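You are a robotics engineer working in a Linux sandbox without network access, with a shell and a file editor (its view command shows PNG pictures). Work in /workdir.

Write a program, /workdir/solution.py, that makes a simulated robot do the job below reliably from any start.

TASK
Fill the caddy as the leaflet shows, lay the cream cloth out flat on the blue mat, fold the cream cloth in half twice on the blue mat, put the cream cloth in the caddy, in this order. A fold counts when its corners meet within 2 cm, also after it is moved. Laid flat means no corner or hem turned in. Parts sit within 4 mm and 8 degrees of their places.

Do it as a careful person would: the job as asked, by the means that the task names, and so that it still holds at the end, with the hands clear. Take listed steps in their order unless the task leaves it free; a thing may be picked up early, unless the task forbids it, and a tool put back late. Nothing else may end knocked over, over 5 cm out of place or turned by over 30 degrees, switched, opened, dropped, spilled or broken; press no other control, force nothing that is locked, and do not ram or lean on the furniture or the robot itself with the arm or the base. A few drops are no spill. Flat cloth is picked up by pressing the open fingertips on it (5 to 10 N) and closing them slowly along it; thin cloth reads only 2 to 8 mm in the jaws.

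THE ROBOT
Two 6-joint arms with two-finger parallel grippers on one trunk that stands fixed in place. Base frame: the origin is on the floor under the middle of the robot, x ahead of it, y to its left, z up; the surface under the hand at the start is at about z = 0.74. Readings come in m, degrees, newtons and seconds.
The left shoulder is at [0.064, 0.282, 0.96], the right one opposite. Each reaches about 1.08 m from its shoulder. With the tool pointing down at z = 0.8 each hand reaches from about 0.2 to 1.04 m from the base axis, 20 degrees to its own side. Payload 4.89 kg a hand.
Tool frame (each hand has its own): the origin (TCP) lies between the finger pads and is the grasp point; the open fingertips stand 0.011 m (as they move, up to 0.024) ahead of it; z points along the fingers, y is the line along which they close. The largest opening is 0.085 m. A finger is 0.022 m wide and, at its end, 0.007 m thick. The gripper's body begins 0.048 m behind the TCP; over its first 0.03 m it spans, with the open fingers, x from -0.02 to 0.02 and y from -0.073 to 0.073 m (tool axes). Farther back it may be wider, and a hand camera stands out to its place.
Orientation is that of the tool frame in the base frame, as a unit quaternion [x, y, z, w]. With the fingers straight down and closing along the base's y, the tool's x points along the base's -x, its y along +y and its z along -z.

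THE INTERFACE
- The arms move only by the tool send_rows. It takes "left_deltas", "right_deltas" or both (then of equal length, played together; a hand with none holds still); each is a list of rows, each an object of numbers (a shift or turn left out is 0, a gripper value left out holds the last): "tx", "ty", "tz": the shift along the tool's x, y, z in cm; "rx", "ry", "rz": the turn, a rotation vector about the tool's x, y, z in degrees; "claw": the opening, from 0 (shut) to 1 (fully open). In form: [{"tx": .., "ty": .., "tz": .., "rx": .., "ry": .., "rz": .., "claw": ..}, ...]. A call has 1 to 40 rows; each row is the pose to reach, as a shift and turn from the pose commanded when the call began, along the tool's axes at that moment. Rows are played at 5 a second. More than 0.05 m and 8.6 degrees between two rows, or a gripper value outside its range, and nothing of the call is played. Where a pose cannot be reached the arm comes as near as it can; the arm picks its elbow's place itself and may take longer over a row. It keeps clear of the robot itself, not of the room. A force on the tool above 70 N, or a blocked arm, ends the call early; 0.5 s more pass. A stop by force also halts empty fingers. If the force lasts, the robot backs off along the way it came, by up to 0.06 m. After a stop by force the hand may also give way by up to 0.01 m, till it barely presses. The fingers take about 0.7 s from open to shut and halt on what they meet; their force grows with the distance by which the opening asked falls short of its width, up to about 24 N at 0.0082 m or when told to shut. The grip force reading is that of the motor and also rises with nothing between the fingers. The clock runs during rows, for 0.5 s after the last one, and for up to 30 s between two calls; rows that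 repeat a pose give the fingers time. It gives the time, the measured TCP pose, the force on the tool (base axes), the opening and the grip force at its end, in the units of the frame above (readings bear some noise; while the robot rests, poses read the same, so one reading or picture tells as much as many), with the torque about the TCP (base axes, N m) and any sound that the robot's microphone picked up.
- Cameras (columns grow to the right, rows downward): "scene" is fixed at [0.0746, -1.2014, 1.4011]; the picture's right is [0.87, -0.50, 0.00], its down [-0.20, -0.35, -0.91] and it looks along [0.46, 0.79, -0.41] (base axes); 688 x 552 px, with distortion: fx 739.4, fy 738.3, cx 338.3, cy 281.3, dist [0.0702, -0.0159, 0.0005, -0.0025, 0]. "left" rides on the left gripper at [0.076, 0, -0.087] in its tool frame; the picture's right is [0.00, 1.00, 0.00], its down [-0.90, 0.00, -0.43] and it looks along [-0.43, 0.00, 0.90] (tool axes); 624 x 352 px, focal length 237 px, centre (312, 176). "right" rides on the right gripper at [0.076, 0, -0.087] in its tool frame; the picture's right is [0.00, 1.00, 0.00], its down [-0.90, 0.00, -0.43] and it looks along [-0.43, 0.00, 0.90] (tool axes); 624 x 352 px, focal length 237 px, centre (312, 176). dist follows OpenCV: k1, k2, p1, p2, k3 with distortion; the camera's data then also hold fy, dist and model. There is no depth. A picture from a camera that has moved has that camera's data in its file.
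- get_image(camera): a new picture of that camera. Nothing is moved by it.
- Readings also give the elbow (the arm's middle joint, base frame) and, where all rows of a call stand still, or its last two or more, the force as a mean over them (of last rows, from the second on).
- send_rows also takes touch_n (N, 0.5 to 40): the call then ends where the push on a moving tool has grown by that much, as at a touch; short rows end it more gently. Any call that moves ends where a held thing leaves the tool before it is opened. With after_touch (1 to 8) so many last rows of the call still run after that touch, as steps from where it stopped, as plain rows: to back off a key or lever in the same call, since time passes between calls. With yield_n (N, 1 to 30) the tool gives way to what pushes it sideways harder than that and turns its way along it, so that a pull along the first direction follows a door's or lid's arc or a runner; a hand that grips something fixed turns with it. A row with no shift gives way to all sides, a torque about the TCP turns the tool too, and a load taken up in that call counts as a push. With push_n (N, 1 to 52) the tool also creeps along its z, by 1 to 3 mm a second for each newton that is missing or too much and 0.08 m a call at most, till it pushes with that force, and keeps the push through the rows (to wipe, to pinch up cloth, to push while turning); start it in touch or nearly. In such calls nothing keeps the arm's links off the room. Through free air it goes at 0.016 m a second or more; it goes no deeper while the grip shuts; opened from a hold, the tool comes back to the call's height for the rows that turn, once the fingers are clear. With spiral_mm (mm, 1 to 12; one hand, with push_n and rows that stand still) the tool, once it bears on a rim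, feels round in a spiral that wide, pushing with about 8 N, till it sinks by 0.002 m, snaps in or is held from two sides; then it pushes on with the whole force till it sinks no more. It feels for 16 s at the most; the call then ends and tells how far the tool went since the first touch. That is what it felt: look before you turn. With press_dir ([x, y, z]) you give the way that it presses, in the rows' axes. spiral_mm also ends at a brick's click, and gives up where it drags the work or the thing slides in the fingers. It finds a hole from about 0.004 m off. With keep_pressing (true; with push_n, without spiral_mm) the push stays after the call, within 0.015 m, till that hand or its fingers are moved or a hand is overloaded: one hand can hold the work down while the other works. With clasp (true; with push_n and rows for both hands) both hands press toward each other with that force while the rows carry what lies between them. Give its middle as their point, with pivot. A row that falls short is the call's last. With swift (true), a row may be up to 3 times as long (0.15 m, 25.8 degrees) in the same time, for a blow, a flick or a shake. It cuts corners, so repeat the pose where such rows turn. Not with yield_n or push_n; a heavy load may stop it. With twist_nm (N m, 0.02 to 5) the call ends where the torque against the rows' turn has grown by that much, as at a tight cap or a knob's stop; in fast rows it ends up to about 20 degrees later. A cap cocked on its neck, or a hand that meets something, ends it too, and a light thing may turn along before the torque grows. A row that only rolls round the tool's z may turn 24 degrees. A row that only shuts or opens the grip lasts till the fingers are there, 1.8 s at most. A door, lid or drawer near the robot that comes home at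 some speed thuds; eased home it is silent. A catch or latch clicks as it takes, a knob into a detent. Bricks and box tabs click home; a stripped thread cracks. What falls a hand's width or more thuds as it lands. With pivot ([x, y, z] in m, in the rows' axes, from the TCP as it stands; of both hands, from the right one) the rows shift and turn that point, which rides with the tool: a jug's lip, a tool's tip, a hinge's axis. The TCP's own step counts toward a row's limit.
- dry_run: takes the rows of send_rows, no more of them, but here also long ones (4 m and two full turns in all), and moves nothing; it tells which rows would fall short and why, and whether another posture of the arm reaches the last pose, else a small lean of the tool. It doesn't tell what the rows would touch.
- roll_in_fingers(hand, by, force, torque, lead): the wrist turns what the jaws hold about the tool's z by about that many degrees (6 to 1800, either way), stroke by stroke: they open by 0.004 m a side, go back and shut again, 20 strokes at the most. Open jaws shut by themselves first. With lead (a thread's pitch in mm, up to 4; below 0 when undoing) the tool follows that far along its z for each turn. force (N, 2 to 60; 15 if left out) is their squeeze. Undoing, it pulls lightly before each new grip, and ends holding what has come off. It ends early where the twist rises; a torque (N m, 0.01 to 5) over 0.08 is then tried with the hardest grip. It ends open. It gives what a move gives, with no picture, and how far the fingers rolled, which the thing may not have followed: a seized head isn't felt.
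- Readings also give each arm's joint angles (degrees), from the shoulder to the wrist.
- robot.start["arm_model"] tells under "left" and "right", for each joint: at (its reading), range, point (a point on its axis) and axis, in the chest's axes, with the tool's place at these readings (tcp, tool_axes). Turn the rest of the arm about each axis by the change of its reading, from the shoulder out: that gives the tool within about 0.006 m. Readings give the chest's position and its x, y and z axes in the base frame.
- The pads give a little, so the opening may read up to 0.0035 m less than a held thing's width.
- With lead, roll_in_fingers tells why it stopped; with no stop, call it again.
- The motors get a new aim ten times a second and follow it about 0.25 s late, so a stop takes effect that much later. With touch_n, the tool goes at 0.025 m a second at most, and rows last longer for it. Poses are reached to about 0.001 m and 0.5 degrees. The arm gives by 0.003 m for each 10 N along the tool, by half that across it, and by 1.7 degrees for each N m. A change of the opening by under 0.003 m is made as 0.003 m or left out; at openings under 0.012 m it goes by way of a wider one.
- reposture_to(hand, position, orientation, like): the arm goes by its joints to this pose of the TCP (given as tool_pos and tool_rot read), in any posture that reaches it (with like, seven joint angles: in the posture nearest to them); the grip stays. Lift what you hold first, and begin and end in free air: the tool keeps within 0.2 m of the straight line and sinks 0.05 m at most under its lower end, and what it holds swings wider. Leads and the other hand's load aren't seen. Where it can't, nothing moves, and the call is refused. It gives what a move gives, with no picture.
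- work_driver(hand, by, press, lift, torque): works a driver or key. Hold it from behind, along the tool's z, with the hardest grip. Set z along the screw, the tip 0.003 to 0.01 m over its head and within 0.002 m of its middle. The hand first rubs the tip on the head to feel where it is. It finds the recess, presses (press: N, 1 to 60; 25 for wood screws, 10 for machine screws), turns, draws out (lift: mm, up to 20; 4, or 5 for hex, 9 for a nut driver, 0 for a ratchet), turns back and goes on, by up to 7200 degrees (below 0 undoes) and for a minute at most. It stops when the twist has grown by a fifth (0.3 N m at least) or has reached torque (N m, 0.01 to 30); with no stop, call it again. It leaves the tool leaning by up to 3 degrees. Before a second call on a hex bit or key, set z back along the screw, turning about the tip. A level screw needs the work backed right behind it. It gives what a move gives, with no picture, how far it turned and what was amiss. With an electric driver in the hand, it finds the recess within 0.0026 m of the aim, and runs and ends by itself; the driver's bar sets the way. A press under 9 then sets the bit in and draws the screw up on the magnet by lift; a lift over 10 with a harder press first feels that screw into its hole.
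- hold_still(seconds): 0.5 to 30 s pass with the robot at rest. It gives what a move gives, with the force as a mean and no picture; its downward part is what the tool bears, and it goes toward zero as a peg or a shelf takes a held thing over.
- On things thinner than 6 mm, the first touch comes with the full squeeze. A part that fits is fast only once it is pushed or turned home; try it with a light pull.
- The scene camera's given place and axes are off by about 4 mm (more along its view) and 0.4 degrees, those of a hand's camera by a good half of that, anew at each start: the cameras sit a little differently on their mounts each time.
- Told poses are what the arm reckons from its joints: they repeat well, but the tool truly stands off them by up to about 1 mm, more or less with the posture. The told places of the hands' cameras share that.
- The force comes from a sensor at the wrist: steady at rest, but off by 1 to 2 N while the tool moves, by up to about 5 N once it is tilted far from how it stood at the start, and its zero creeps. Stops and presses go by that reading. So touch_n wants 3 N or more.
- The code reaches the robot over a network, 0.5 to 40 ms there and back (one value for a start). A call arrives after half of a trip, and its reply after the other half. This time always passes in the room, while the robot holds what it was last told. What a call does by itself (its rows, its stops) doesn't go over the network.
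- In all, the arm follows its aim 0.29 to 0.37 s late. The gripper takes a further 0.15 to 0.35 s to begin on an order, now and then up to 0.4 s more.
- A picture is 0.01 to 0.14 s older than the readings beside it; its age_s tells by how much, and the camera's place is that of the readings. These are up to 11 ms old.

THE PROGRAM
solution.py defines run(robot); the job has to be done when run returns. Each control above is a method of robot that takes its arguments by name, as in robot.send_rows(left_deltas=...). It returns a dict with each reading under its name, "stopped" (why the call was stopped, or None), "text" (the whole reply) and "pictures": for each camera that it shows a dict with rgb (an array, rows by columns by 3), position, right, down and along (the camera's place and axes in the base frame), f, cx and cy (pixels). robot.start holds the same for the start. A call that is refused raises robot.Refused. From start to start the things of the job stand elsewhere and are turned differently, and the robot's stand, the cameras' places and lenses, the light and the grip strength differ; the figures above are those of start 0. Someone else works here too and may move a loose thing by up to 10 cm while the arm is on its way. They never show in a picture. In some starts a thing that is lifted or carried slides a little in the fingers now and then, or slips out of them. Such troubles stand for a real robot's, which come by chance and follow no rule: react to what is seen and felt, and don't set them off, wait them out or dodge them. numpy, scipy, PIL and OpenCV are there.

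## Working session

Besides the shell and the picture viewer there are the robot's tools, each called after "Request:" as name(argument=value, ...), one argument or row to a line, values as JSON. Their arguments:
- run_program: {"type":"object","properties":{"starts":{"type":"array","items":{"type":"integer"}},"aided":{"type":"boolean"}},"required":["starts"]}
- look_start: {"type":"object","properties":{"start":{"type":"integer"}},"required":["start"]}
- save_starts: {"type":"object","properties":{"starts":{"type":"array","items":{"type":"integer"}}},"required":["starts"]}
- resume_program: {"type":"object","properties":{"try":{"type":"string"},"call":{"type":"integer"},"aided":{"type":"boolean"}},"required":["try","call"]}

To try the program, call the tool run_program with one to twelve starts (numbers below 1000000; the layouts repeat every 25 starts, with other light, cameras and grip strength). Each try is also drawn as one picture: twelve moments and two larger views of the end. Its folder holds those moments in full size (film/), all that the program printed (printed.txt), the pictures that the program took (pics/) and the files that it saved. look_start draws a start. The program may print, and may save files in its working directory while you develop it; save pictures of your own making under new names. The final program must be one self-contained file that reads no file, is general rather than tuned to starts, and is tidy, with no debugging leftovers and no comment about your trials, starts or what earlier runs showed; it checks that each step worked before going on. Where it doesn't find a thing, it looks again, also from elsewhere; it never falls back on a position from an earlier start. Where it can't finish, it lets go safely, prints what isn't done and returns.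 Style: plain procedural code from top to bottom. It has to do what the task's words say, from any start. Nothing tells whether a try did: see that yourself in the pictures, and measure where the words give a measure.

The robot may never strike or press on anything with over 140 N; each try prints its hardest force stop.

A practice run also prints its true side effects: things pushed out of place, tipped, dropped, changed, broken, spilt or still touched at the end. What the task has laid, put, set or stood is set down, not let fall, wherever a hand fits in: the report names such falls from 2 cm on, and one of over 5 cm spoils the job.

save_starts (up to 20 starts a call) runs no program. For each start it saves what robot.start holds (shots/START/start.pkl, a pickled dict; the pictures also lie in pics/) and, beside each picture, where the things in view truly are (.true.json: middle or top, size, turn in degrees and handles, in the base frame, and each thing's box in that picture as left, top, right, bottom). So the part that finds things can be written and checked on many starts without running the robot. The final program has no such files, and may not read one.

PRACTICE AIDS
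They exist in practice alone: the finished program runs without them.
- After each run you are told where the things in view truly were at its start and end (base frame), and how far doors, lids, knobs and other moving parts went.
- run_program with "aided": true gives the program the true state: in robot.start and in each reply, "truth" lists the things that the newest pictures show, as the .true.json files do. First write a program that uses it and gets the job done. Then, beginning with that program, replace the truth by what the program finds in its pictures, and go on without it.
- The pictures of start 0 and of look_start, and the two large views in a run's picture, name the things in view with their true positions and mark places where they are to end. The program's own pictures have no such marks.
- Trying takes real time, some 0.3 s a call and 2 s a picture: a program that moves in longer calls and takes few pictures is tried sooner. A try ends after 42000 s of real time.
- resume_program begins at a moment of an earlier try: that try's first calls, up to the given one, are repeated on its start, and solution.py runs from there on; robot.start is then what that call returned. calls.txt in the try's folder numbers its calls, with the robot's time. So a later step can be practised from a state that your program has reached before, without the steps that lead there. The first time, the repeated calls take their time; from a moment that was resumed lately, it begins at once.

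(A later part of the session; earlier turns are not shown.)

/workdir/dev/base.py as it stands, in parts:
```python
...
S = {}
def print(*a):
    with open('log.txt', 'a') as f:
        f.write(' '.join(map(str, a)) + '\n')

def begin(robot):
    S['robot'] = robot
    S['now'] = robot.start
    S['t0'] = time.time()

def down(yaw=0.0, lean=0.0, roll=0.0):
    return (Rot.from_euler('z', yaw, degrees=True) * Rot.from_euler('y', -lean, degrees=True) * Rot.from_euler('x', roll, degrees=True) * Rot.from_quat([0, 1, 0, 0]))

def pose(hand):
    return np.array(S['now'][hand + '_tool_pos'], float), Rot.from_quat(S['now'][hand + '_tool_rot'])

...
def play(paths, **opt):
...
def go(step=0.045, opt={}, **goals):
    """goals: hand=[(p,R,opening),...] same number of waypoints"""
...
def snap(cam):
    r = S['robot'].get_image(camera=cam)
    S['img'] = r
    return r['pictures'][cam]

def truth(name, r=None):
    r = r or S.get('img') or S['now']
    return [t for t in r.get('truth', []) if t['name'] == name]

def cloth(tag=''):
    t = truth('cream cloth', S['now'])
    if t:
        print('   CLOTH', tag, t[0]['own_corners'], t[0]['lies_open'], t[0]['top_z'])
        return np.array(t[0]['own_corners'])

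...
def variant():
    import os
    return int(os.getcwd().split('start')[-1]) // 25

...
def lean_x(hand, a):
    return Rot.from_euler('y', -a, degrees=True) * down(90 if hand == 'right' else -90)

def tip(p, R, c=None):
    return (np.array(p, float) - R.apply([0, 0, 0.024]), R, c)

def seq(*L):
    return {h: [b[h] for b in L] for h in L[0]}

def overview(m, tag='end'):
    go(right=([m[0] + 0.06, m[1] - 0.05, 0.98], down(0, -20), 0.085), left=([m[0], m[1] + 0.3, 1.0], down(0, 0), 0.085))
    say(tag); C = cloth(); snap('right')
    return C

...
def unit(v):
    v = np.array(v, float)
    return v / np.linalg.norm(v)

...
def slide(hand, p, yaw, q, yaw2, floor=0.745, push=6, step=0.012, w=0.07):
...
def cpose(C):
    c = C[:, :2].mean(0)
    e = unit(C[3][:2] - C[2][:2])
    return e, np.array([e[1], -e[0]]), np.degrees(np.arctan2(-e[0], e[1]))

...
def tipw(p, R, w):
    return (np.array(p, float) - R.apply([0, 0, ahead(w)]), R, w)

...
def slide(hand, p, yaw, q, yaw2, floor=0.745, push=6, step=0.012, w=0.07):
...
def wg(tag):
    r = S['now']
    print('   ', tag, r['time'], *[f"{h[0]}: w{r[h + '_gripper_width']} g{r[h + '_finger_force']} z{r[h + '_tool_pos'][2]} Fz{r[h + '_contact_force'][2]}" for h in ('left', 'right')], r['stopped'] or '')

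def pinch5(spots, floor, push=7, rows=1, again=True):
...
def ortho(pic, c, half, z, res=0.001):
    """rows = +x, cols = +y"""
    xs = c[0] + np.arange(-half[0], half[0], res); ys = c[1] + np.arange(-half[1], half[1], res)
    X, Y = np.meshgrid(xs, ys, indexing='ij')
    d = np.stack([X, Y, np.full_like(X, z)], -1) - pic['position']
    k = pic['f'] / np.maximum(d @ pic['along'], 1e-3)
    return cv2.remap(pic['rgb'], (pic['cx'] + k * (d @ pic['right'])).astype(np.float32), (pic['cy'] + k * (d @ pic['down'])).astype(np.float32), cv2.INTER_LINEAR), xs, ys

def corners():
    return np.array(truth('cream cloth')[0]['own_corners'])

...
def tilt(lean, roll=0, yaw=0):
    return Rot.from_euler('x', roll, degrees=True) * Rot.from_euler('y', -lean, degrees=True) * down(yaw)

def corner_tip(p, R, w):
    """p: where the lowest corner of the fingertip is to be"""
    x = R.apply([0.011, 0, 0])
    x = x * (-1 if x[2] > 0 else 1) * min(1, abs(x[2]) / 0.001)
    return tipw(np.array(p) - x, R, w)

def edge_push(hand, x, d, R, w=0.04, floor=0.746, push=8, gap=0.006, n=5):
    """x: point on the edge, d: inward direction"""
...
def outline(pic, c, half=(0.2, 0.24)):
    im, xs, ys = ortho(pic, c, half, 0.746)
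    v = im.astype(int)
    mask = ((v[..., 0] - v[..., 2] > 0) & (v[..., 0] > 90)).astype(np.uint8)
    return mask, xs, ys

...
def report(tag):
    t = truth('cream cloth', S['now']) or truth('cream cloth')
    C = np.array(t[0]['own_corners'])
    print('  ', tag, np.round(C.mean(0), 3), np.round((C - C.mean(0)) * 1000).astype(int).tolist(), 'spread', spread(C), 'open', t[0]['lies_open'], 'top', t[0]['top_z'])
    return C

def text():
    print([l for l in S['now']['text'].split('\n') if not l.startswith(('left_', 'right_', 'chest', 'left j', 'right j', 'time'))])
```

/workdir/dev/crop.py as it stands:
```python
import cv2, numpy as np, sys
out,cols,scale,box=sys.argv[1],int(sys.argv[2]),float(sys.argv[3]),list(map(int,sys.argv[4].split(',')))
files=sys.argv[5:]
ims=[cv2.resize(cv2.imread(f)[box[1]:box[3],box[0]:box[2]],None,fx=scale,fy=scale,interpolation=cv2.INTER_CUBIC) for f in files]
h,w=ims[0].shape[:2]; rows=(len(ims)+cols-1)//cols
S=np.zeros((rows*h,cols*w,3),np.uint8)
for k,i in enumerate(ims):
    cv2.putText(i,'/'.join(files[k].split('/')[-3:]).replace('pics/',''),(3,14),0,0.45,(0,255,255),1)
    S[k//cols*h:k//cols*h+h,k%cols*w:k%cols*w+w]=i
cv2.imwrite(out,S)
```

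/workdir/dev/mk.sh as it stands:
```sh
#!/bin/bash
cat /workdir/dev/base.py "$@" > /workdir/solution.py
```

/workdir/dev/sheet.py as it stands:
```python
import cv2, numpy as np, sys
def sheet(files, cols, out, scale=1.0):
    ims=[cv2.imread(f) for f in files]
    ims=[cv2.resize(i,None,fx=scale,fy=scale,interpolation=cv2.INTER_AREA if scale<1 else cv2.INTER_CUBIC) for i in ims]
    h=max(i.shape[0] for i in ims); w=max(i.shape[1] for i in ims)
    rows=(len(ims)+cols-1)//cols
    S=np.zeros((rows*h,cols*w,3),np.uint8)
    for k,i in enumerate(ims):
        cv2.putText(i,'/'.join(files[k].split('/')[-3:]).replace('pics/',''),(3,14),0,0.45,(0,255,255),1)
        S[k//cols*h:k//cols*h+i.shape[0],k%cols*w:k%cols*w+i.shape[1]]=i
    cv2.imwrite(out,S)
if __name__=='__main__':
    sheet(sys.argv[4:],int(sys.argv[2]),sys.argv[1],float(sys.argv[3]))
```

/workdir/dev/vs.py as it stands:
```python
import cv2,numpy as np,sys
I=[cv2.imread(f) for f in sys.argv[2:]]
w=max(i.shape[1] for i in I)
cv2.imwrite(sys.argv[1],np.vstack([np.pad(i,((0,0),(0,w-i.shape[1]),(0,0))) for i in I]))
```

Request:
resume_program(
  try="runs/016_start135",
  call=40,
  aided=true,
)

```text
start 135: the program ran to its end; ended at 108 s after 13 calls; force stops 0; side effects: none; picture: runs/017_start135/film.png
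truly, at the start (base frame, m): blue starch bottle middle [0.935, 0.313, 0.803], turned -83.0 degrees; yellow stain stick middle [0.968, 0.056, 0.786], turned -118.0 degrees; round clothes brush middle [0.963, 0.16, 0.793], turned -173.0 degrees; green lint roll middle [0.853, 0.287, 0.79], turned 57.0 degrees; orange stopper middle [0.831, 0.209, 0.752], turned -70.0 degrees; cream cloth middle [0.591, 0.257, 0.741], its own corners [[0.437, 0.417, 0.719], [0.464, 0.079, 0.741], [0.745, 0.101, 0.746], [0.709, 0.44, 0.741]], 100% lying open; blue mat top [0.675, -0.105, 0.744], turned -90.0 degrees; caddy top [0.623, -0.475, 0.744], turned -90.0 degrees; caddy middle [0.66, -0.475, 0.772], turned -90.0 degrees; leaflet middle [1.0, -0.237, 0.873], turned -109.0 degrees
truly, at the end (base frame, m): blue starch bottle middle [0.935, 0.313, 0.803], turned -83.0 degrees; yellow stain stick middle [0.968, 0.056, 0.786], turned -118.0 degrees; round clothes brush middle [0.963, 0.16, 0.793], turned -173.0 degrees; green lint roll middle [0.853, 0.287, 0.79], turned 57.0 degrees; orange stopper middle [0.831, 0.209, 0.752], turned -70.0 degrees; cream cloth middle [0.6, -0.494, 0.757], its own corners [[0.54, -0.404, 0.747], [0.596, -0.42, 0.746], [0.535, -0.409, 0.746], [0.533, -0.411, 0.746]], 23% lying open; blue mat top [0.675, -0.105, 0.744], turned -90.0 degrees; caddy top [0.623, -0.475, 0.744], turned -90.0 degrees; caddy middle [0.66, -0.475, 0.772], turned -90.0 degrees; leaflet middle [1.0, -0.237, 0.873], turned -109.0 degrees
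```

```bash
cd /workdir; d=$(ls -d runs/* | tail -1); cat $d/log.txt | cut -c1-280; python3 dev/sheet.py view/a.png 4 0.7 $(ls $d/pics/*scene.png | tail -2) $(ls $d/pics/*right.png | tail -2)
```

```text
0.7105000000000001 -0.11999999999999984
    edge pushed 91.7 l: w0.0851 g0.1 z1.0005 Fz0.0 r: w0.0028 g37.8 z0.7702 Fz8.9 
   pinched [0.605 0.039 0.745] [[3, 8, 1], [9, -12, -1], [4, 8, 0], [-15, -5, 0]] spread 25 open 0.25 top 0.771
   hang [ 0.561 -0.352  0.791] [[-4, 18, 3], [33, -36, -12], [-15, 8, 4], [-15, 10, 5]] spread 68 open 0.1 top 0.972
     97.3 l: w0.0851 g0.0 z1.0004 Fz-0.1 r: w0.0028 g37.6 z0.9711 Fz0.2 
   laid [ 0.552 -0.411  0.746] [[-11, 6, 0], [44, -9, 0], [-17, 2, -1], [-18, 0, -1]] spread 62 open 0.22 top 0.782
['stops so far: 1, the hardest at 139 N']
   end [ 0.551 -0.411  0.746] [[-11, 7, 1], [45, -9, 0], [-16, 2, 0], [-18, 0, 0]] spread 63 open 0.23 top 0.78
```

View /workdir/view/a.png

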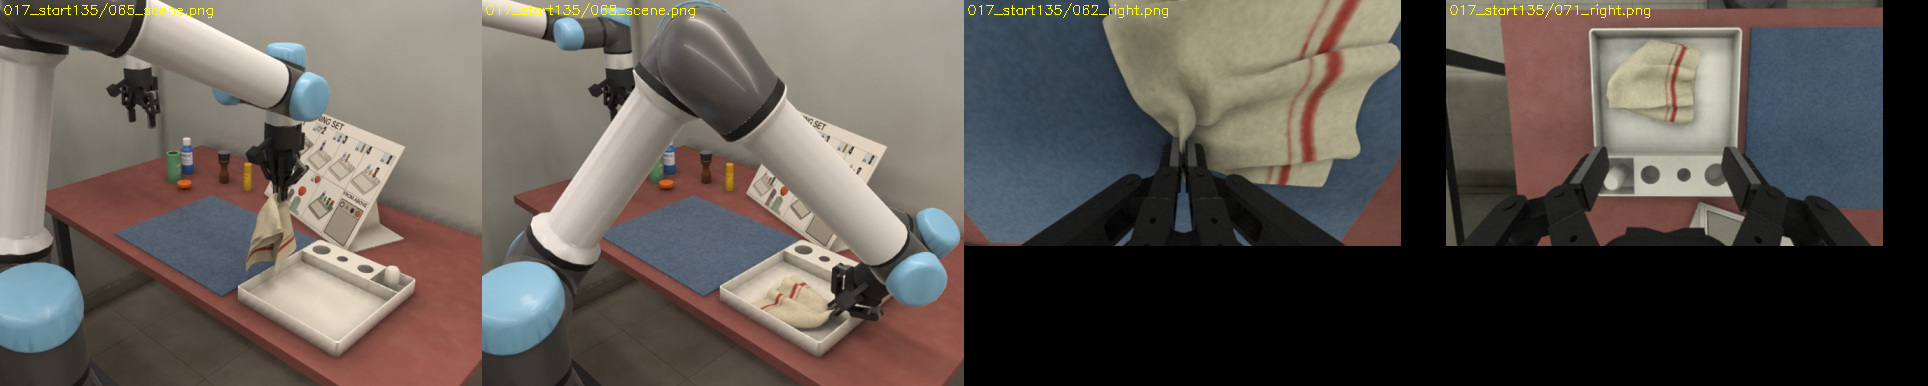

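```bash
cd /workdir; cat > dev/e15.py <<'EOF'

def run(robot):
    begin(robot)
    m = np.array([0.675, -0.105])
    pic = snap('right')
    mask, xs, ys = outline(pic, m + [0, 0.05], (0.13, 0.13))
    i, j = np.nonzero(mask)
    k = ys[j] < ys[j].min() + 0.04
    x = (np.percentile(xs[i][k], 1) + np.percentile(xs[i][k], 99)) / 2
    y = ys[j][np.abs(xs[i] - x) < 0.011].min()
    print(x, y)
    R = down(0)
    edge_push('right', [x, y], [0, 1], R, w=0.045)
    report('pinched'); snap('right')
    T = pose('right')[0] - [0, 0, 0.024]
    b = m + [-0.052, -0.37]
    def one(y, z, c=0, roll=0, x=b[0]): return tip([x, y, z], tilt(0, roll), c)
    go(right=[one(T[1] - 0.01, 0.76, x=T[0]), one(b[1] + 0.20, 0.80, 0, 20), one(b[1] + 0.11, 0.805, 0, 20)], step=0.015)
    report('wall'); snap('scene'); wg('')
    go(right=[one(b[1] + 0.04, 0.79, 0, 20), one(b[1] - 0.02, 0.775, 0, 30)], step=0.012)
    report('mid'); snap('scene')
    go(right=[one(b[1] - 0.085, 0.762, 0, 35)], step=0.012)
    report('laid'); text()
    y = b[1] - 0.085
    go(right=[one(y, 0.762, 0.02, 35)] * 2 + [one(y - 0.02, 0.79, 0.02, 35), one(y - 0.02, 0.85, 0.02, 15)], step=0.015)
    go(right=([b[0] + 0.06, b[1], 0.96], down(0, -20), 0.085))
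    report('end'); snap('right')
EOF
dev/mk.sh dev/e15.py
```

```text
(no output)
```

Request:
resume_program(
  try="runs/016_start135",
  call=40,
  aided=true,
)

```text
start 135: the program ran to its end; ended at 110 s after 15 calls; force stops 0; side effects: none; picture: runs/018_start135/film.png
truly, at the start (base frame, m): blue starch bottle middle [0.935, 0.313, 0.803], turned -83.0 degrees; yellow stain stick middle [0.968, 0.056, 0.786], turned -118.0 degrees; round clothes brush middle [0.963, 0.16, 0.793], turned -173.0 degrees; green lint roll middle [0.853, 0.287, 0.79], turned 57.0 degrees; orange stopper middle [0.831, 0.209, 0.752], turned -70.0 degrees; cream cloth middle [0.591, 0.257, 0.741], its own corners [[0.437, 0.417, 0.719], [0.464, 0.079, 0.741], [0.745, 0.101, 0.746], [0.709, 0.44, 0.741]], 100% lying open; blue mat top [0.675, -0.105, 0.744], turned -90.0 degrees; caddy top [0.623, -0.475, 0.744], turned -90.0 degrees; caddy middle [0.66, -0.475, 0.772], turned -90.0 degrees; leaflet middle [1.0, -0.237, 0.873], turned -109.0 degrees
truly, at the end (base frame, m): blue starch bottle middle [0.935, 0.313, 0.803], turned -83.0 degrees; yellow stain stick middle [0.968, 0.056, 0.786], turned -118.0 degrees; round clothes brush middle [0.963, 0.16, 0.793], turned -173.0 degrees; green lint roll middle [0.853, 0.287, 0.79], turned 57.0 degrees; orange stopper middle [0.831, 0.209, 0.752], turned -70.0 degrees; cream cloth middle [0.625, -0.498, 0.751], its own corners [[0.554, -0.436, 0.748], [0.575, -0.419, 0.746], [0.571, -0.403, 0.747], [0.552, -0.419, 0.746]], 28% lying open; blue mat top [0.675, -0.105, 0.744], turned -90.0 degrees; caddy top [0.623, -0.475, 0.744], turned -90.0 degrees; caddy middle [0.66, -0.475,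 0.772], turned -90.0 degrees; leaflet middle [1.0, -0.237, 0.873], turned -109.0 degrees
```

```bash
cd /workdir; d=$(ls -d runs/* | tail -1); cat $d/log.txt | cut -c1-280; python3 dev/crop.py view/b.png 2 1.2 150,250,600,520 $(ls $d/pics/*scene.png | tail -2);  python3 dev/sheet.py view/c.png 2 0.86 $(ls $d/pics/*right.png | tail -2); python3 dev/vs.py view/a.png view/b.png view/c.png
```

```text
0.6605000000000001 -0.12399999999999994
    edge pushed 91.7 l: w0.0851 g0.0 z1.0005 Fz0.0 r: w0.0031 g7.7 z0.7698 Fz7.4 
    again 94.7 l: w0.0851 g0.0 z1.0004 Fz0.2 r: w0.0025 g37.2 z0.7702 Fz3.6 
   pinched [0.608 0.043 0.745] [[3, 6, 1], [8, -16, -1], [4, 10, 0], [-16, -1, 0]] spread 28 open 0.25 top 0.774
   wall [ 0.563 -0.239  0.746] [[-1, -10, 1], [11, -4, -1], [5, 14, -1], [-14, 0, -1]] spread 25 open 0.24 top 0.822
     99.8 l: w0.0851 g0.1 z1.0004 Fz0.0 r: w0.0025 g37.5 z0.8222 Fz0.4 
   mid [ 0.562 -0.362  0.752] [[-9, -15, -3], [12, 1, -2], [8, 13, 9], [-12, 2, -2]] spread 34 open 0.26 top 0.797
   laid [ 0.563 -0.419  0.747] [[-9, -17, 2], [12, 0, -1], [8, 16, 0], [-12, 0, -1]] spread 37 open 0.27 top 0.784
['stops so far: 1, the hardest at 139 N']
   end [ 0.563 -0.419  0.747] [[-9, -17, 1], [12, 0, -1], [8, 16, 0], [-11, 0, -1]] spread 37 open 0.28 top 0.775
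```

View /workdir/view/a.png

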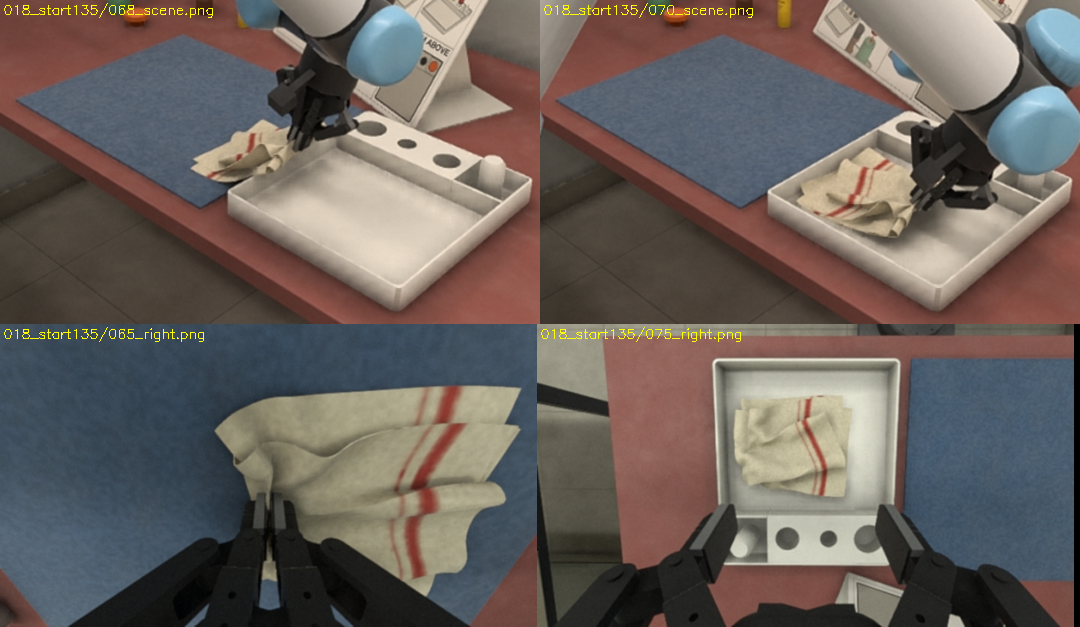

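```bash
cd /workdir
cat >> dev/base.py <<'EOF'

def edge_push2(spots, w=0.036, floor=0.745, push=8, gap=0.006, n=5):
    """spots: hand -> (point on the edge, inward direction, R)"""
    P0 = {h: np.array([*(np.array(x[:2]) + np.array(d) * (w / 2 - gap)), floor]) for h, (x, d, R) in spots.items()}
    go(**{h: [corner_tip(P0[h] + [0, 0, 0.04], R, w), corner_tip(P0[h] + [0, 0, 0.003], R, w)] for h, (x, d, R) in spots.items()})
    for _ in range(5):
        play({h: [(*pose(h), w)] * 3 for h in spots}, push_n=push)
        if all(S['now'][h + '_contact_force'][2] > push * 0.5 for h in spots):
            break
    P = {}
    for h, (x, d, R) in spots.items():
        q = pose(h)[0]; s = np.array([*d, 0]) * w / 2
        P[h] = [(q + s * (i + 1) / n, R, w * (1 - (i + 1) / n)) for i in range(n)] + [(q + s, R, 0)] * 4
    play(P, push_n=push)
    wg('edge pushed')
    if min(S['now'][h + '_finger_force'] for h in spots) < 20:
        play({h: [(*pose(h), 0.013 if S['now'][h + '_finger_force'] < 20 else 0)] + [(*pose(h), 0)] * 3 for h in spots})
        wg('again')
EOF
cat > dev/e16.py <<'EOF'

def run(robot):
    begin(robot)
    m = np.array([0.675, -0.105])
    snap('right')
    C = corners()
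    xn = C[:, 0].mean(); xf = 0.74
    yl = max(C[0][1], C[3][1]); yr = (C[1][1] + C[2][1]) / 2
    w = 0.036
    sp = dict(left=tilt(16, 0, 0), right=tilt(-10, 0, 180))
    X = dict(left=xn + 0.01, right=xf - 0.015)
    go(right=[([0.75, -0.1, 0.92], down(90), w), corner_tip([X['right'], yl, 0.8], sp['right'], w)])
    go(left=[([0.45, 0.2, 0.92], sp['left'], w), corner_tip([X['left'], yl, 0.8], sp['left'], w)])
    edge_push2({h: ([X[h], yl], [0, -1], sp[h]) for h in sp}, w)
    snap('left'); snap('right'); report('pinched')
    def both(y, z, c=0): return {h: corner_tip([X[h], y, z], sp[h], c) for h in sp}
    y = yl - 0.03
    ye = yr + 0.02
    go(**seq(both(y, 0.77), both(y - 0.07, 0.85), both(y - 0.2, 0.85)), step=0.02)
    report('mid'); snap('scene'); text()
    go(**seq(both(ye + 0.02, 0.78), both(ye, 0.753)), step=0.012)
    report('laid'); snap('left'); snap('right'); text()
    go(**seq(*[both(ye, 0.753, 0.03)] * 2, both(ye - 0.01, 0.80, 0.03)), step=0.015)
    report('released')
    go(left=([0.45, 0.2, 0.95], down(0)))
    go(right=([0.7, -0.15, 0.95], down(90)))
    overview(m, 'fold2'); report('fold2')
EOF
dev/mk.sh dev/e16.py
```

```text
(no output)
```

Request:
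resume_program(
  try="runs/013_start135",
  call=21,
  aided=true,
)

```text
start 135: the program ran to its end; ended at 80 s after 18 calls; force stops 0; side effects: none; picture: runs/019_start135/film.png
truly, at the start (base frame, m): blue starch bottle middle [0.935, 0.313, 0.803], turned -83.0 degrees; yellow stain stick middle [0.968, 0.056, 0.786], turned -118.0 degrees; round clothes brush middle [0.963, 0.16, 0.793], turned -173.0 degrees; green lint roll middle [0.853, 0.287, 0.79], turned 57.0 degrees; orange stopper middle [0.831, 0.209, 0.752], turned -70.0 degrees; cream cloth middle [0.591, 0.257, 0.741], its own corners [[0.437, 0.417, 0.719], [0.464, 0.079, 0.741], [0.745, 0.101, 0.746], [0.709, 0.44, 0.741]], 100% lying open; blue mat top [0.675, -0.105, 0.744], turned -90.0 degrees; caddy top [0.623, -0.475, 0.744], turned -90.0 degrees; caddy middle [0.66, -0.475, 0.772], turned -90.0 degrees; leaflet middle [1.0, -0.237, 0.873], turned -109.0 degrees
truly, at the end (base frame, m): blue starch bottle middle [0.935, 0.313, 0.803], turned -83.0 degrees; yellow stain stick middle [0.968, 0.056, 0.786], turned -118.0 degrees; round clothes brush middle [0.963, 0.16, 0.793], turned -173.0 degrees; green lint roll middle [0.853, 0.287, 0.79], turned 57.0 degrees; orange stopper middle [0.831, 0.209, 0.752], turned -70.0 degrees; cream cloth middle [0.681, -0.186, 0.749], its own corners [[0.605, -0.232, 0.749], [0.614, -0.258, 0.745], [0.619, -0.272, 0.745], [0.736, -0.127, 0.771]], 25% lying open; blue mat top [0.675, -0.105, 0.744], turned -90.0 degrees; caddy top [0.623, -0.475, 0.744], turned -90.0 degrees; leaflet middle [1.0, -0.237, 0.873], turned -109.0 degrees; caddy middle [0.66, -0.475, 0.772], turned -90.0 degrees
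```

```bash
cd /workdir; d=$(ls -d runs/* | tail -1); cat $d/log.txt | cut -c1-280; python3 dev/sheet.py view/a.png 3 0.8 $(ls $d/pics/*left.png | tail -2) $(ls $d/pics/*right.png | tail -3);  python3 dev/crop.py view/b.png 1 1.0 150,200,600,480 $(ls $d/pics/*scene.png | tail -1); python3 - <<'EOF'
import cv2
a=cv2.imread('view/a.png');b=cv2.imread('view/b.png');a[-b.shape[0]:,-b.shape[1]:]=b;cv2.imwrite('view/a.png',a)
EOF
```

```text
    edge pushed 62.4 l: w0.0017 g37.6 z0.7715 Fz7.7 r: w0.0017 g37.3 z0.7712 Fz9.1 
   pinched [ 0.612 -0.109  0.746] [[-5, 155, 1], [2, -150, -1], [7, -164, -1], [-3, 160, -1]] spread 324 open 0.48 top 0.765
   mid [ 0.642 -0.19   0.773] [[-38, 34, 74], [-28, -68, -28], [-23, -82, -28], [91, 115, -17]] spread 227 open 0.27 top 0.858
['stops so far: 1, the hardest at 139 N']
   laid [ 0.644 -0.226  0.756] [[-40, -21, 8], [-31, -32, -11], [-25, -46, -11], [95, 98, 16]] spread 189 open 0.24 top 0.783
['right hand out of reach, approached as far as the arm can: row 11 (row 11: joint 6 at its end (1 is at the shoulder); short by 0.012 m and 1.0 degrees)', 'stops so far: 1, the hardest at 139 N']
   released [ 0.643 -0.226  0.754] [[-41, -16, 2], [-29, -32, -9], [-24, -47, -9], [94, 96, 17]] spread 186 open 0.25 top 0.777
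[80s sim 80.3] fold2 stop=None
     l [0.6755, 0.1952, 0.9999] F[-0.3, 0.0, -0.1] w0.0851 g0.1 | r [0.7352, -0.1546, 0.9801] F[0.6, -0.6, 0.4] w0.0848 g0.1 |
   CLOTH  [[0.605, -0.232, 0.749], [0.614, -0.258, 0.745], [0.619, -0.272, 0.745], [0.736, -0.127, 0.771]] 0.25 0.782
   fold2 [ 0.644 -0.222  0.752] [[-38, -10, -3], [-29, -36, -7], [-24, -50, -7], [93, 95, 19]] spread 188 open 0.25 top 0.782
```

View /workdir/view/a.png

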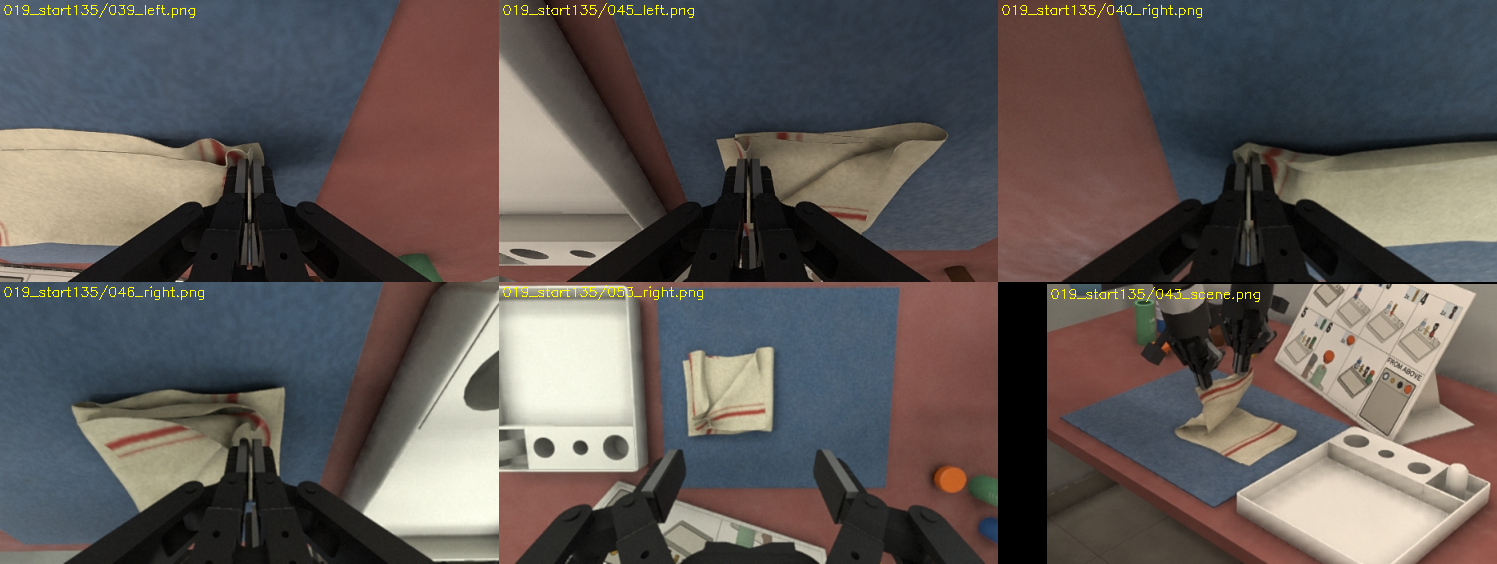

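```bash
cd /workdir
cat > dev/e17.py <<'EOF'

def rows_to(hand, p, R, n=1):
    p0, R0 = pose(hand)
    t = R0.inv().apply(p - p0) * 100
    r = (R0.inv() * R).as_rotvec(degrees=True)
    return [dict(zip(('tx', 'ty', 'tz', 'rx', 'ry', 'rz'), map(float, (*t, *r))))]

def run(robot):
    begin(robot)
    go(left=([0.45, -0.05, 0.90], down(0), 0.036), right=([0.80, -0.05, 0.90], down(0), 0.036))
    for xn, y in ((0.56, -0.1), (0.5, 0.05), (0.62, -0.15)):
        for A, B in ((0, -10), (0, -15), (0, -20), (0, -25), (5, -15), (10, -10), (15, 0), (20, 0), (25, 0)):
            out = []
            for roll in (0, 20, 35, -20, -35):
                l = tip([xn, y, 0.76], tilt(A, roll)); r = tip([xn + 0.125, y, 0.76], tilt(B, roll))
                d = robot.dry_run(left_deltas=rows_to('left', *l[:2]), right_deltas=rows_to('right', *r[:2]))
                bad = [k for k in d if 'short' in k]
                out.append('ok' if not bad else 'X')
                if bad and A == 0 and B == -10 and roll == 0: print(d['text'][:400])
            print(xn, y, A, B, out)
EOF
dev/mk.sh dev/e17.py
```

```text
(no output)
```

Request:
resume_program(
  try="runs/013_start135",
  call=21,
)

```text
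start 135: the program ran to its end; ended at 54 s after 136 calls; force stops 0; side effects: none; picture: runs/020_start135/film.png
truly, at the start (base frame, m): blue starch bottle middle [0.935, 0.313, 0.803], turned -83.0 degrees; yellow stain stick middle [0.968, 0.056, 0.786], turned -118.0 degrees; round clothes brush middle [0.963, 0.16, 0.793], turned -173.0 degrees; green lint roll middle [0.853, 0.287, 0.79], turned 57.0 degrees; orange stopper middle [0.831, 0.209, 0.752], turned -70.0 degrees; cream cloth middle [0.591, 0.257, 0.741], its own corners [[0.437, 0.417, 0.719], [0.464, 0.079, 0.741], [0.745, 0.101, 0.746], [0.709, 0.44, 0.741]], 100% lying open; blue mat top [0.675, -0.105, 0.744], turned -90.0 degrees; caddy top [0.623, -0.475, 0.744], turned -90.0 degrees; caddy middle [0.66, -0.475, 0.772], turned -90.0 degrees; leaflet middle [1.0, -0.237, 0.873], turned -109.0 degrees
truly, at the end (base frame, m): blue starch bottle middle [0.935, 0.313, 0.803], turned -83.0 degrees; yellow stain stick middle [0.968, 0.056, 0.786], turned -118.0 degrees; round clothes brush middle [0.963, 0.16, 0.793], turned -173.0 degrees; green lint roll middle [0.853, 0.287, 0.79], turned 57.0 degrees; orange stopper middle [0.831, 0.209, 0.752], turned -70.0 degrees; cream cloth middle [0.671, -0.107, 0.746], its own corners [[0.604, 0.073, 0.745], [0.609, -0.269, 0.746], [0.608, -0.28, 0.745], [0.608, 0.062, 0.745]], 53% lying open; blue mat top [0.675, -0.105, 0.744], turned -90.0 degrees; caddy top [0.623, -0.475, 0.744], turned -90.0 degrees; leaflet middle [1.0, -0.237, 0.873], turned -109.0 degrees
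```

```bash
cd /workdir; d=$(ls -d runs/* | tail -1); cat $d/log.txt | cut -c1-400
```

```text
left hand would fall short: row 1 (row 1: the arm would meet the other arm; short by 0.024 m and 0.0 degrees; another posture of the arm reaches the last pose)
right hand would fall short: row 1 (row 1: the arm would meet the other arm; short by 0.018 m and 1.0 degrees; another posture of the arm reaches the last pose)
0.56 -0.1 0 -10 ['X', 'X', 'X', 'ok', 'ok']
0.56 -0.1 0 -15 ['ok', 'X', 'X', 'ok', 'ok']
0.56 -0.1 0 -20 ['ok', 'ok', 'ok', 'ok', 'ok']
0.56 -0.1 0 -25 ['ok', 'ok', 'ok', 'ok', 'ok']
0.56 -0.1 5 -15 ['ok', 'ok', 'ok', 'ok', 'ok']
0.56 -0.1 10 -10 ['ok', 'ok', 'ok', 'ok', 'ok']
0.56 -0.1 15 0 ['X', 'X', 'X', 'ok', 'ok']
0.56 -0.1 20 0 ['ok', 'ok', 'ok', 'ok', 'ok']
0.56 -0.1 25 0 ['ok', 'ok', 'ok', 'ok', 'ok']
0.5 0.05 0 -10 ['ok', 'X', 'X', 'ok', 'ok']
0.5 0.05 0 -15 ['ok', 'ok', 'X', 'ok', 'ok']
0.5 0.05 0 -20 ['ok', 'ok', 'ok', 'ok', 'ok']
0.5 0.05 0 -25 ['ok', 'ok', 'ok', 'ok', 'X']
0.5 0.05 5 -15 ['ok', 'ok', 'ok', 'ok', 'ok']
0.5 0.05 10 -10 ['ok', 'ok', 'ok', 'ok', 'ok']
0.5 0.05 15 0 ['ok', 'ok', 'ok', 'ok', 'ok']
0.5 0.05 20 0 ['ok', 'ok', 'ok', 'ok', 'ok']
0.5 0.05 25 0 ['ok', 'ok', 'ok', 'ok', 'ok']
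left hand would fall short: row 1 (row 1: the arm would meet the other arm; short by 0.035 m and 0.0 degrees; another posture of the arm reaches the last pose)
0.62 -0.15 0 -10 ['X', 'X', 'X', 'X', 'ok']
0.62 -0.15 0 -15 ['X', 'X', 'X', 'ok', 'ok']
0.62 -0.15 0 -20 ['ok', 'ok', 'ok', 'ok', 'ok']
0.62 -0.15 0 -25 ['ok', 'ok', 'ok', 'ok', 'ok']
0.62 -0.15 5 -15 ['ok', 'ok', 'ok', 'ok', 'ok']
0.62 -0.15 10 -10 ['ok', 'ok', 'ok', 'ok', 'ok']
0.62 -0.15 15 0 ['ok', 'ok', 'ok', 'ok', 'ok']
0.62 -0.15 20 0 ['ok', 'ok', 'ok', 'ok', 'ok']
0.62 -0.15 25 0 ['ok', 'ok', 'ok', 'ok', 'ok']
```

```bash
cd /workdir
cat >> dev/base.py <<'EOF'

H = (('right', -1), ('left', 1))

def mat_mask(pic, m, z=0.746):
    im, xs, ys = ortho(pic, m, (0.175, 0.205), z)
    v = cv2.GaussianBlur(im.astype(np.float32), (0, 0), 0.7)
    d = (v[..., 0] - v[..., 2]) / (v[..., 0] + v[..., 2] + 1)
    mask = ((d > -0.04) & (v.max(-1) > 70)).astype(np.uint8)
    n, lab, st, _ = cv2.connectedComponentsWithStats(mask)
    k = 1 + np.argmax(st[1:, 4])
    i, j = np.nonzero(lab == k)
    return xs[i], ys[j]

def squeeze(hands):
    for _ in range(2):
        if min(S['now'][h + '_finger_force'] for h in hands) < 20:
            play({h: [(*pose(h), 0.013 if S['now'][h + '_finger_force'] < 20 else 0)] + [(*pose(h), 0)] * 3 for h in hands})
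            wg('again')

def bear(hands, w, push):
    for _ in range(5):
        play({h: [(*pose(h), w)] * 3 for h in hands}, push_n=push)
        if all(S['now'][h + '_contact_force'][2] > push * 0.6 for h in hands):
            break

def to_strip(robot, xs=-0.07):
    C = cloth()
    m = np.array(truth('blue mat', robot.start)[0]['top'])
    e, n, yaw = cpose(C)
    p = (C[2][:2] + C[3][:2]) / 2 - 0.025 * n
    go(left=([*p, 0.92], down(yaw)), right=([0.5, m[1] - 0.15, 0.98], down(0)))
    slide('left', p, yaw, [m[0] + 0.08, p[1] + 0.035], 0, floor=0.741)
    C = cloth()
    a, b = (C[1][:2] + C[2][:2]) / 2, (C[0][:2] + C[3][:2]) / 2
    e = unit(b - a); yaw = np.degrees(np.arctan2(-e[0], e[1]))
    ib, w = 0.018, 0.034
    a, b = a + ib * e, b - ib * e
    Ra, Rb = down(yaw + 90), down(yaw - 90)
    go(right=([*a, 0.86], Ra), left=([*b, 0.86], Rb))
    pinch5(dict(right=(a, Ra, w), left=(b, Rb, w)), 0.741, 7, 1)
    d = np.linalg.norm(a - b) / 2
    def both(x, z, c=0, y=m[1], lean=0): return {h: tip([x, y + s * d, z], lean_x(h, lean), c) for h, s in H}
    L = 0.141 - w / 2
    x0 = m[0] + xs - 0.02
    go(**seq(dict(right=tip([*a, 0.76 + L], Ra, 0), left=tip([*b, 0.76 + L], Rb, 0)), both(x0 - 0.03, 0.76 + L)), step=0.03)
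    x = x0 + L + 0.02
    go(**seq(both(x0 - 0.01, 0.745 + L), both(x0 + L - 0.03, 0.79, lean=-15), both(x, 0.756, lean=-30)), step=0.015)
    go(**seq(*[both(x, 0.756, 0.015, lean=-30)] * 2, both(x + 0.03, 0.78, 0.015, lean=-30), both(x + 0.03, 0.82, 0.015, lean=-20)), step=0.015)
    C = overview(m, 'fold1')
    return m, C
EOF
cat > dev/e18.py <<'EOF'

def run(robot):
    begin(robot)
    v = variant()
    m, C = to_strip(robot, -0.14)
    X, Y = mat_mask(S['img']['pictures']['right'], m)
    yc = C[:, 1].mean()
    k = np.abs(Y - yc) < 0.02
    xn, xf = np.percentile(X[k], 0.5), np.percentile(X[k], 99.5)
    print('edges', xn, xf, yc, (np.percentile(Y, 0.3) + np.percentile(Y, 99.7)) / 2)
    A, B, c0, push, second, gx = [(0, -22, -0.007, 7, 0, 0.03), (6, -16, 0.003, 7, 0, 0.05), (0, -22, 0.003, 7, 0, 0.07), (6, -16, 0.003, 7, 0.015, 0.04), (3, -19, 0.002, 10, 0, 0.02), (0, -22, -0.007, 7, 0.02, 0.04)][v]
    w = 0.034
    sp = dict(left=tilt(A), right=tilt(B))
    P = dict(left=np.array([xn + c0 + (0.011 if A == 0 else 0), yc, 0.745]), right=np.array([xf - 0.008, yc, 0.746]))
    go(right=corner_tip(P['right'] + [0.03, 0, 0.08], sp['right'], w), left=corner_tip(P['left'] + [-0.03, 0.15, 0.1], sp['left'], w))
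    go(**{h: [corner_tip(P[h] + [0, 0, 0.04], sp[h], w), corner_tip(P[h] + [0, 0, 0.003], sp[h], w)] for h in sp})
    bear(sp, w, push); snap('left')
    play({h: [(*pose(h), 0)] * 5 for h in sp}, push_n=push)
    wg('closed'); squeeze(sp)
    if second:
        q, R = pose('left')
        go(left=[(q + [0, 0, 0.004], R, 0.016)] * 2 + [(q + [second, 0, 0.004], R, 0.016), (q + [second, 0, 0.002], R, 0.016)] + [(q + [second, 0, 0.002], R, 0)] * 3, step=0.007)
        wg('second'); text(); squeeze(sp)
    snap('left')
    print(np.round((corners() - C)[:, :2] * 1000).tolist())
    L = 0.17 - w / 2
    T = {h: pose(h)[0] + pose(h)[1].apply([0, 0, 0.024]) for h in sp}
    def both(y, z, c=0, roll=0): return {h: tip([T[h][0], y, z], Rot.from_euler('x', roll, degrees=True) * sp[h], c) for h in sp}
    y0 = m[1] - 0.17
    go(**seq(both(yc, 0.765 + L), both(y0 - 0.02, 0.765 + L)), step=0.02)
    report('hang'); text()
    y = y0 + L + 0.04
    go(**seq(both(y0, 0.745 + L), both(y0 + L - 0.03, 0.79, 0, -10), both(y, 0.756, 0, -20)), step=0.012)
    report('laid'); text()
    go(**seq(*[both(y, 0.756, 0.02, -20)] * 2, both(y + 0.02, 0.785, 0.02, -20), both(y + 0.02, 0.84, 0.02, -10)), step=0.015)
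    go(left=([0.45, 0.2, 0.95], down(0)))
    overview(m, 'fold2'); report('fold2')
    X, Y = mat_mask(S['img']['pictures']['right'], m)
    x = np.percentile(X[Y < Y.min() + 0.04], 2) + gx
    ye = np.percentile(Y[np.abs(X - x) < 0.012], 0.3)
    R = tilt(0, -5)
    w = 0.05
    p = np.array([x, ye + w / 2 - 0.006, 0.7465])
    go(right=[tipw(p + [0, 0, 0.05], R, w), tipw(p + [0, 0, 0.004], R, w)])
    bear(['right'], w, 8)
    q = pose('right')[0]; s = np.array([0, w / 2, 0]); n = 6
    play(dict(right=[(q + s * (i + 1) / n, R, w * (1 - (i + 1) / n)) for i in range(n)] + [(q + s, R, 0)] * 4), push_n=8)
    wg('edge'); squeeze(['right']); report('edge'); snap('right')
    T = pose('right')[0] - [0, 0, 0.024]
    b = m[:2] + [-0.052, -0.37]
    def one(y, z, c=0, roll=0, x=b[0] - 0.07 + gx): return tip([x, y, z], tilt(0, roll), c)
    go(right=[one(T[1] - 0.01, 0.77, x=T[0]), one(b[1] + 0.17, 0.81, 0, 10), one(b[1] + 0.10, 0.81, 0, 10), one(b[1] + 0.03, 0.79, 0, 10), one(b[1] - 0.02, 0.775, 0, 20), one(b[1] - 0.075, 0.758, 0, 25)], step=0.015)
    report('laid'); text()
    y = b[1] - 0.075
    go(right=[one(y, 0.758, 0.025, 25)] * 2 + [one(y - 0.015, 0.79, 0.025, 25), one(y - 0.015, 0.85, 0.025, 15)], step=0.015)
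    go(right=([b[0] + 0.06, b[1], 0.96], down(0, -20), 0.085))
    report('end'); snap('right')
EOF
dev/mk.sh dev/e18.py
```

```text
(no output)
```

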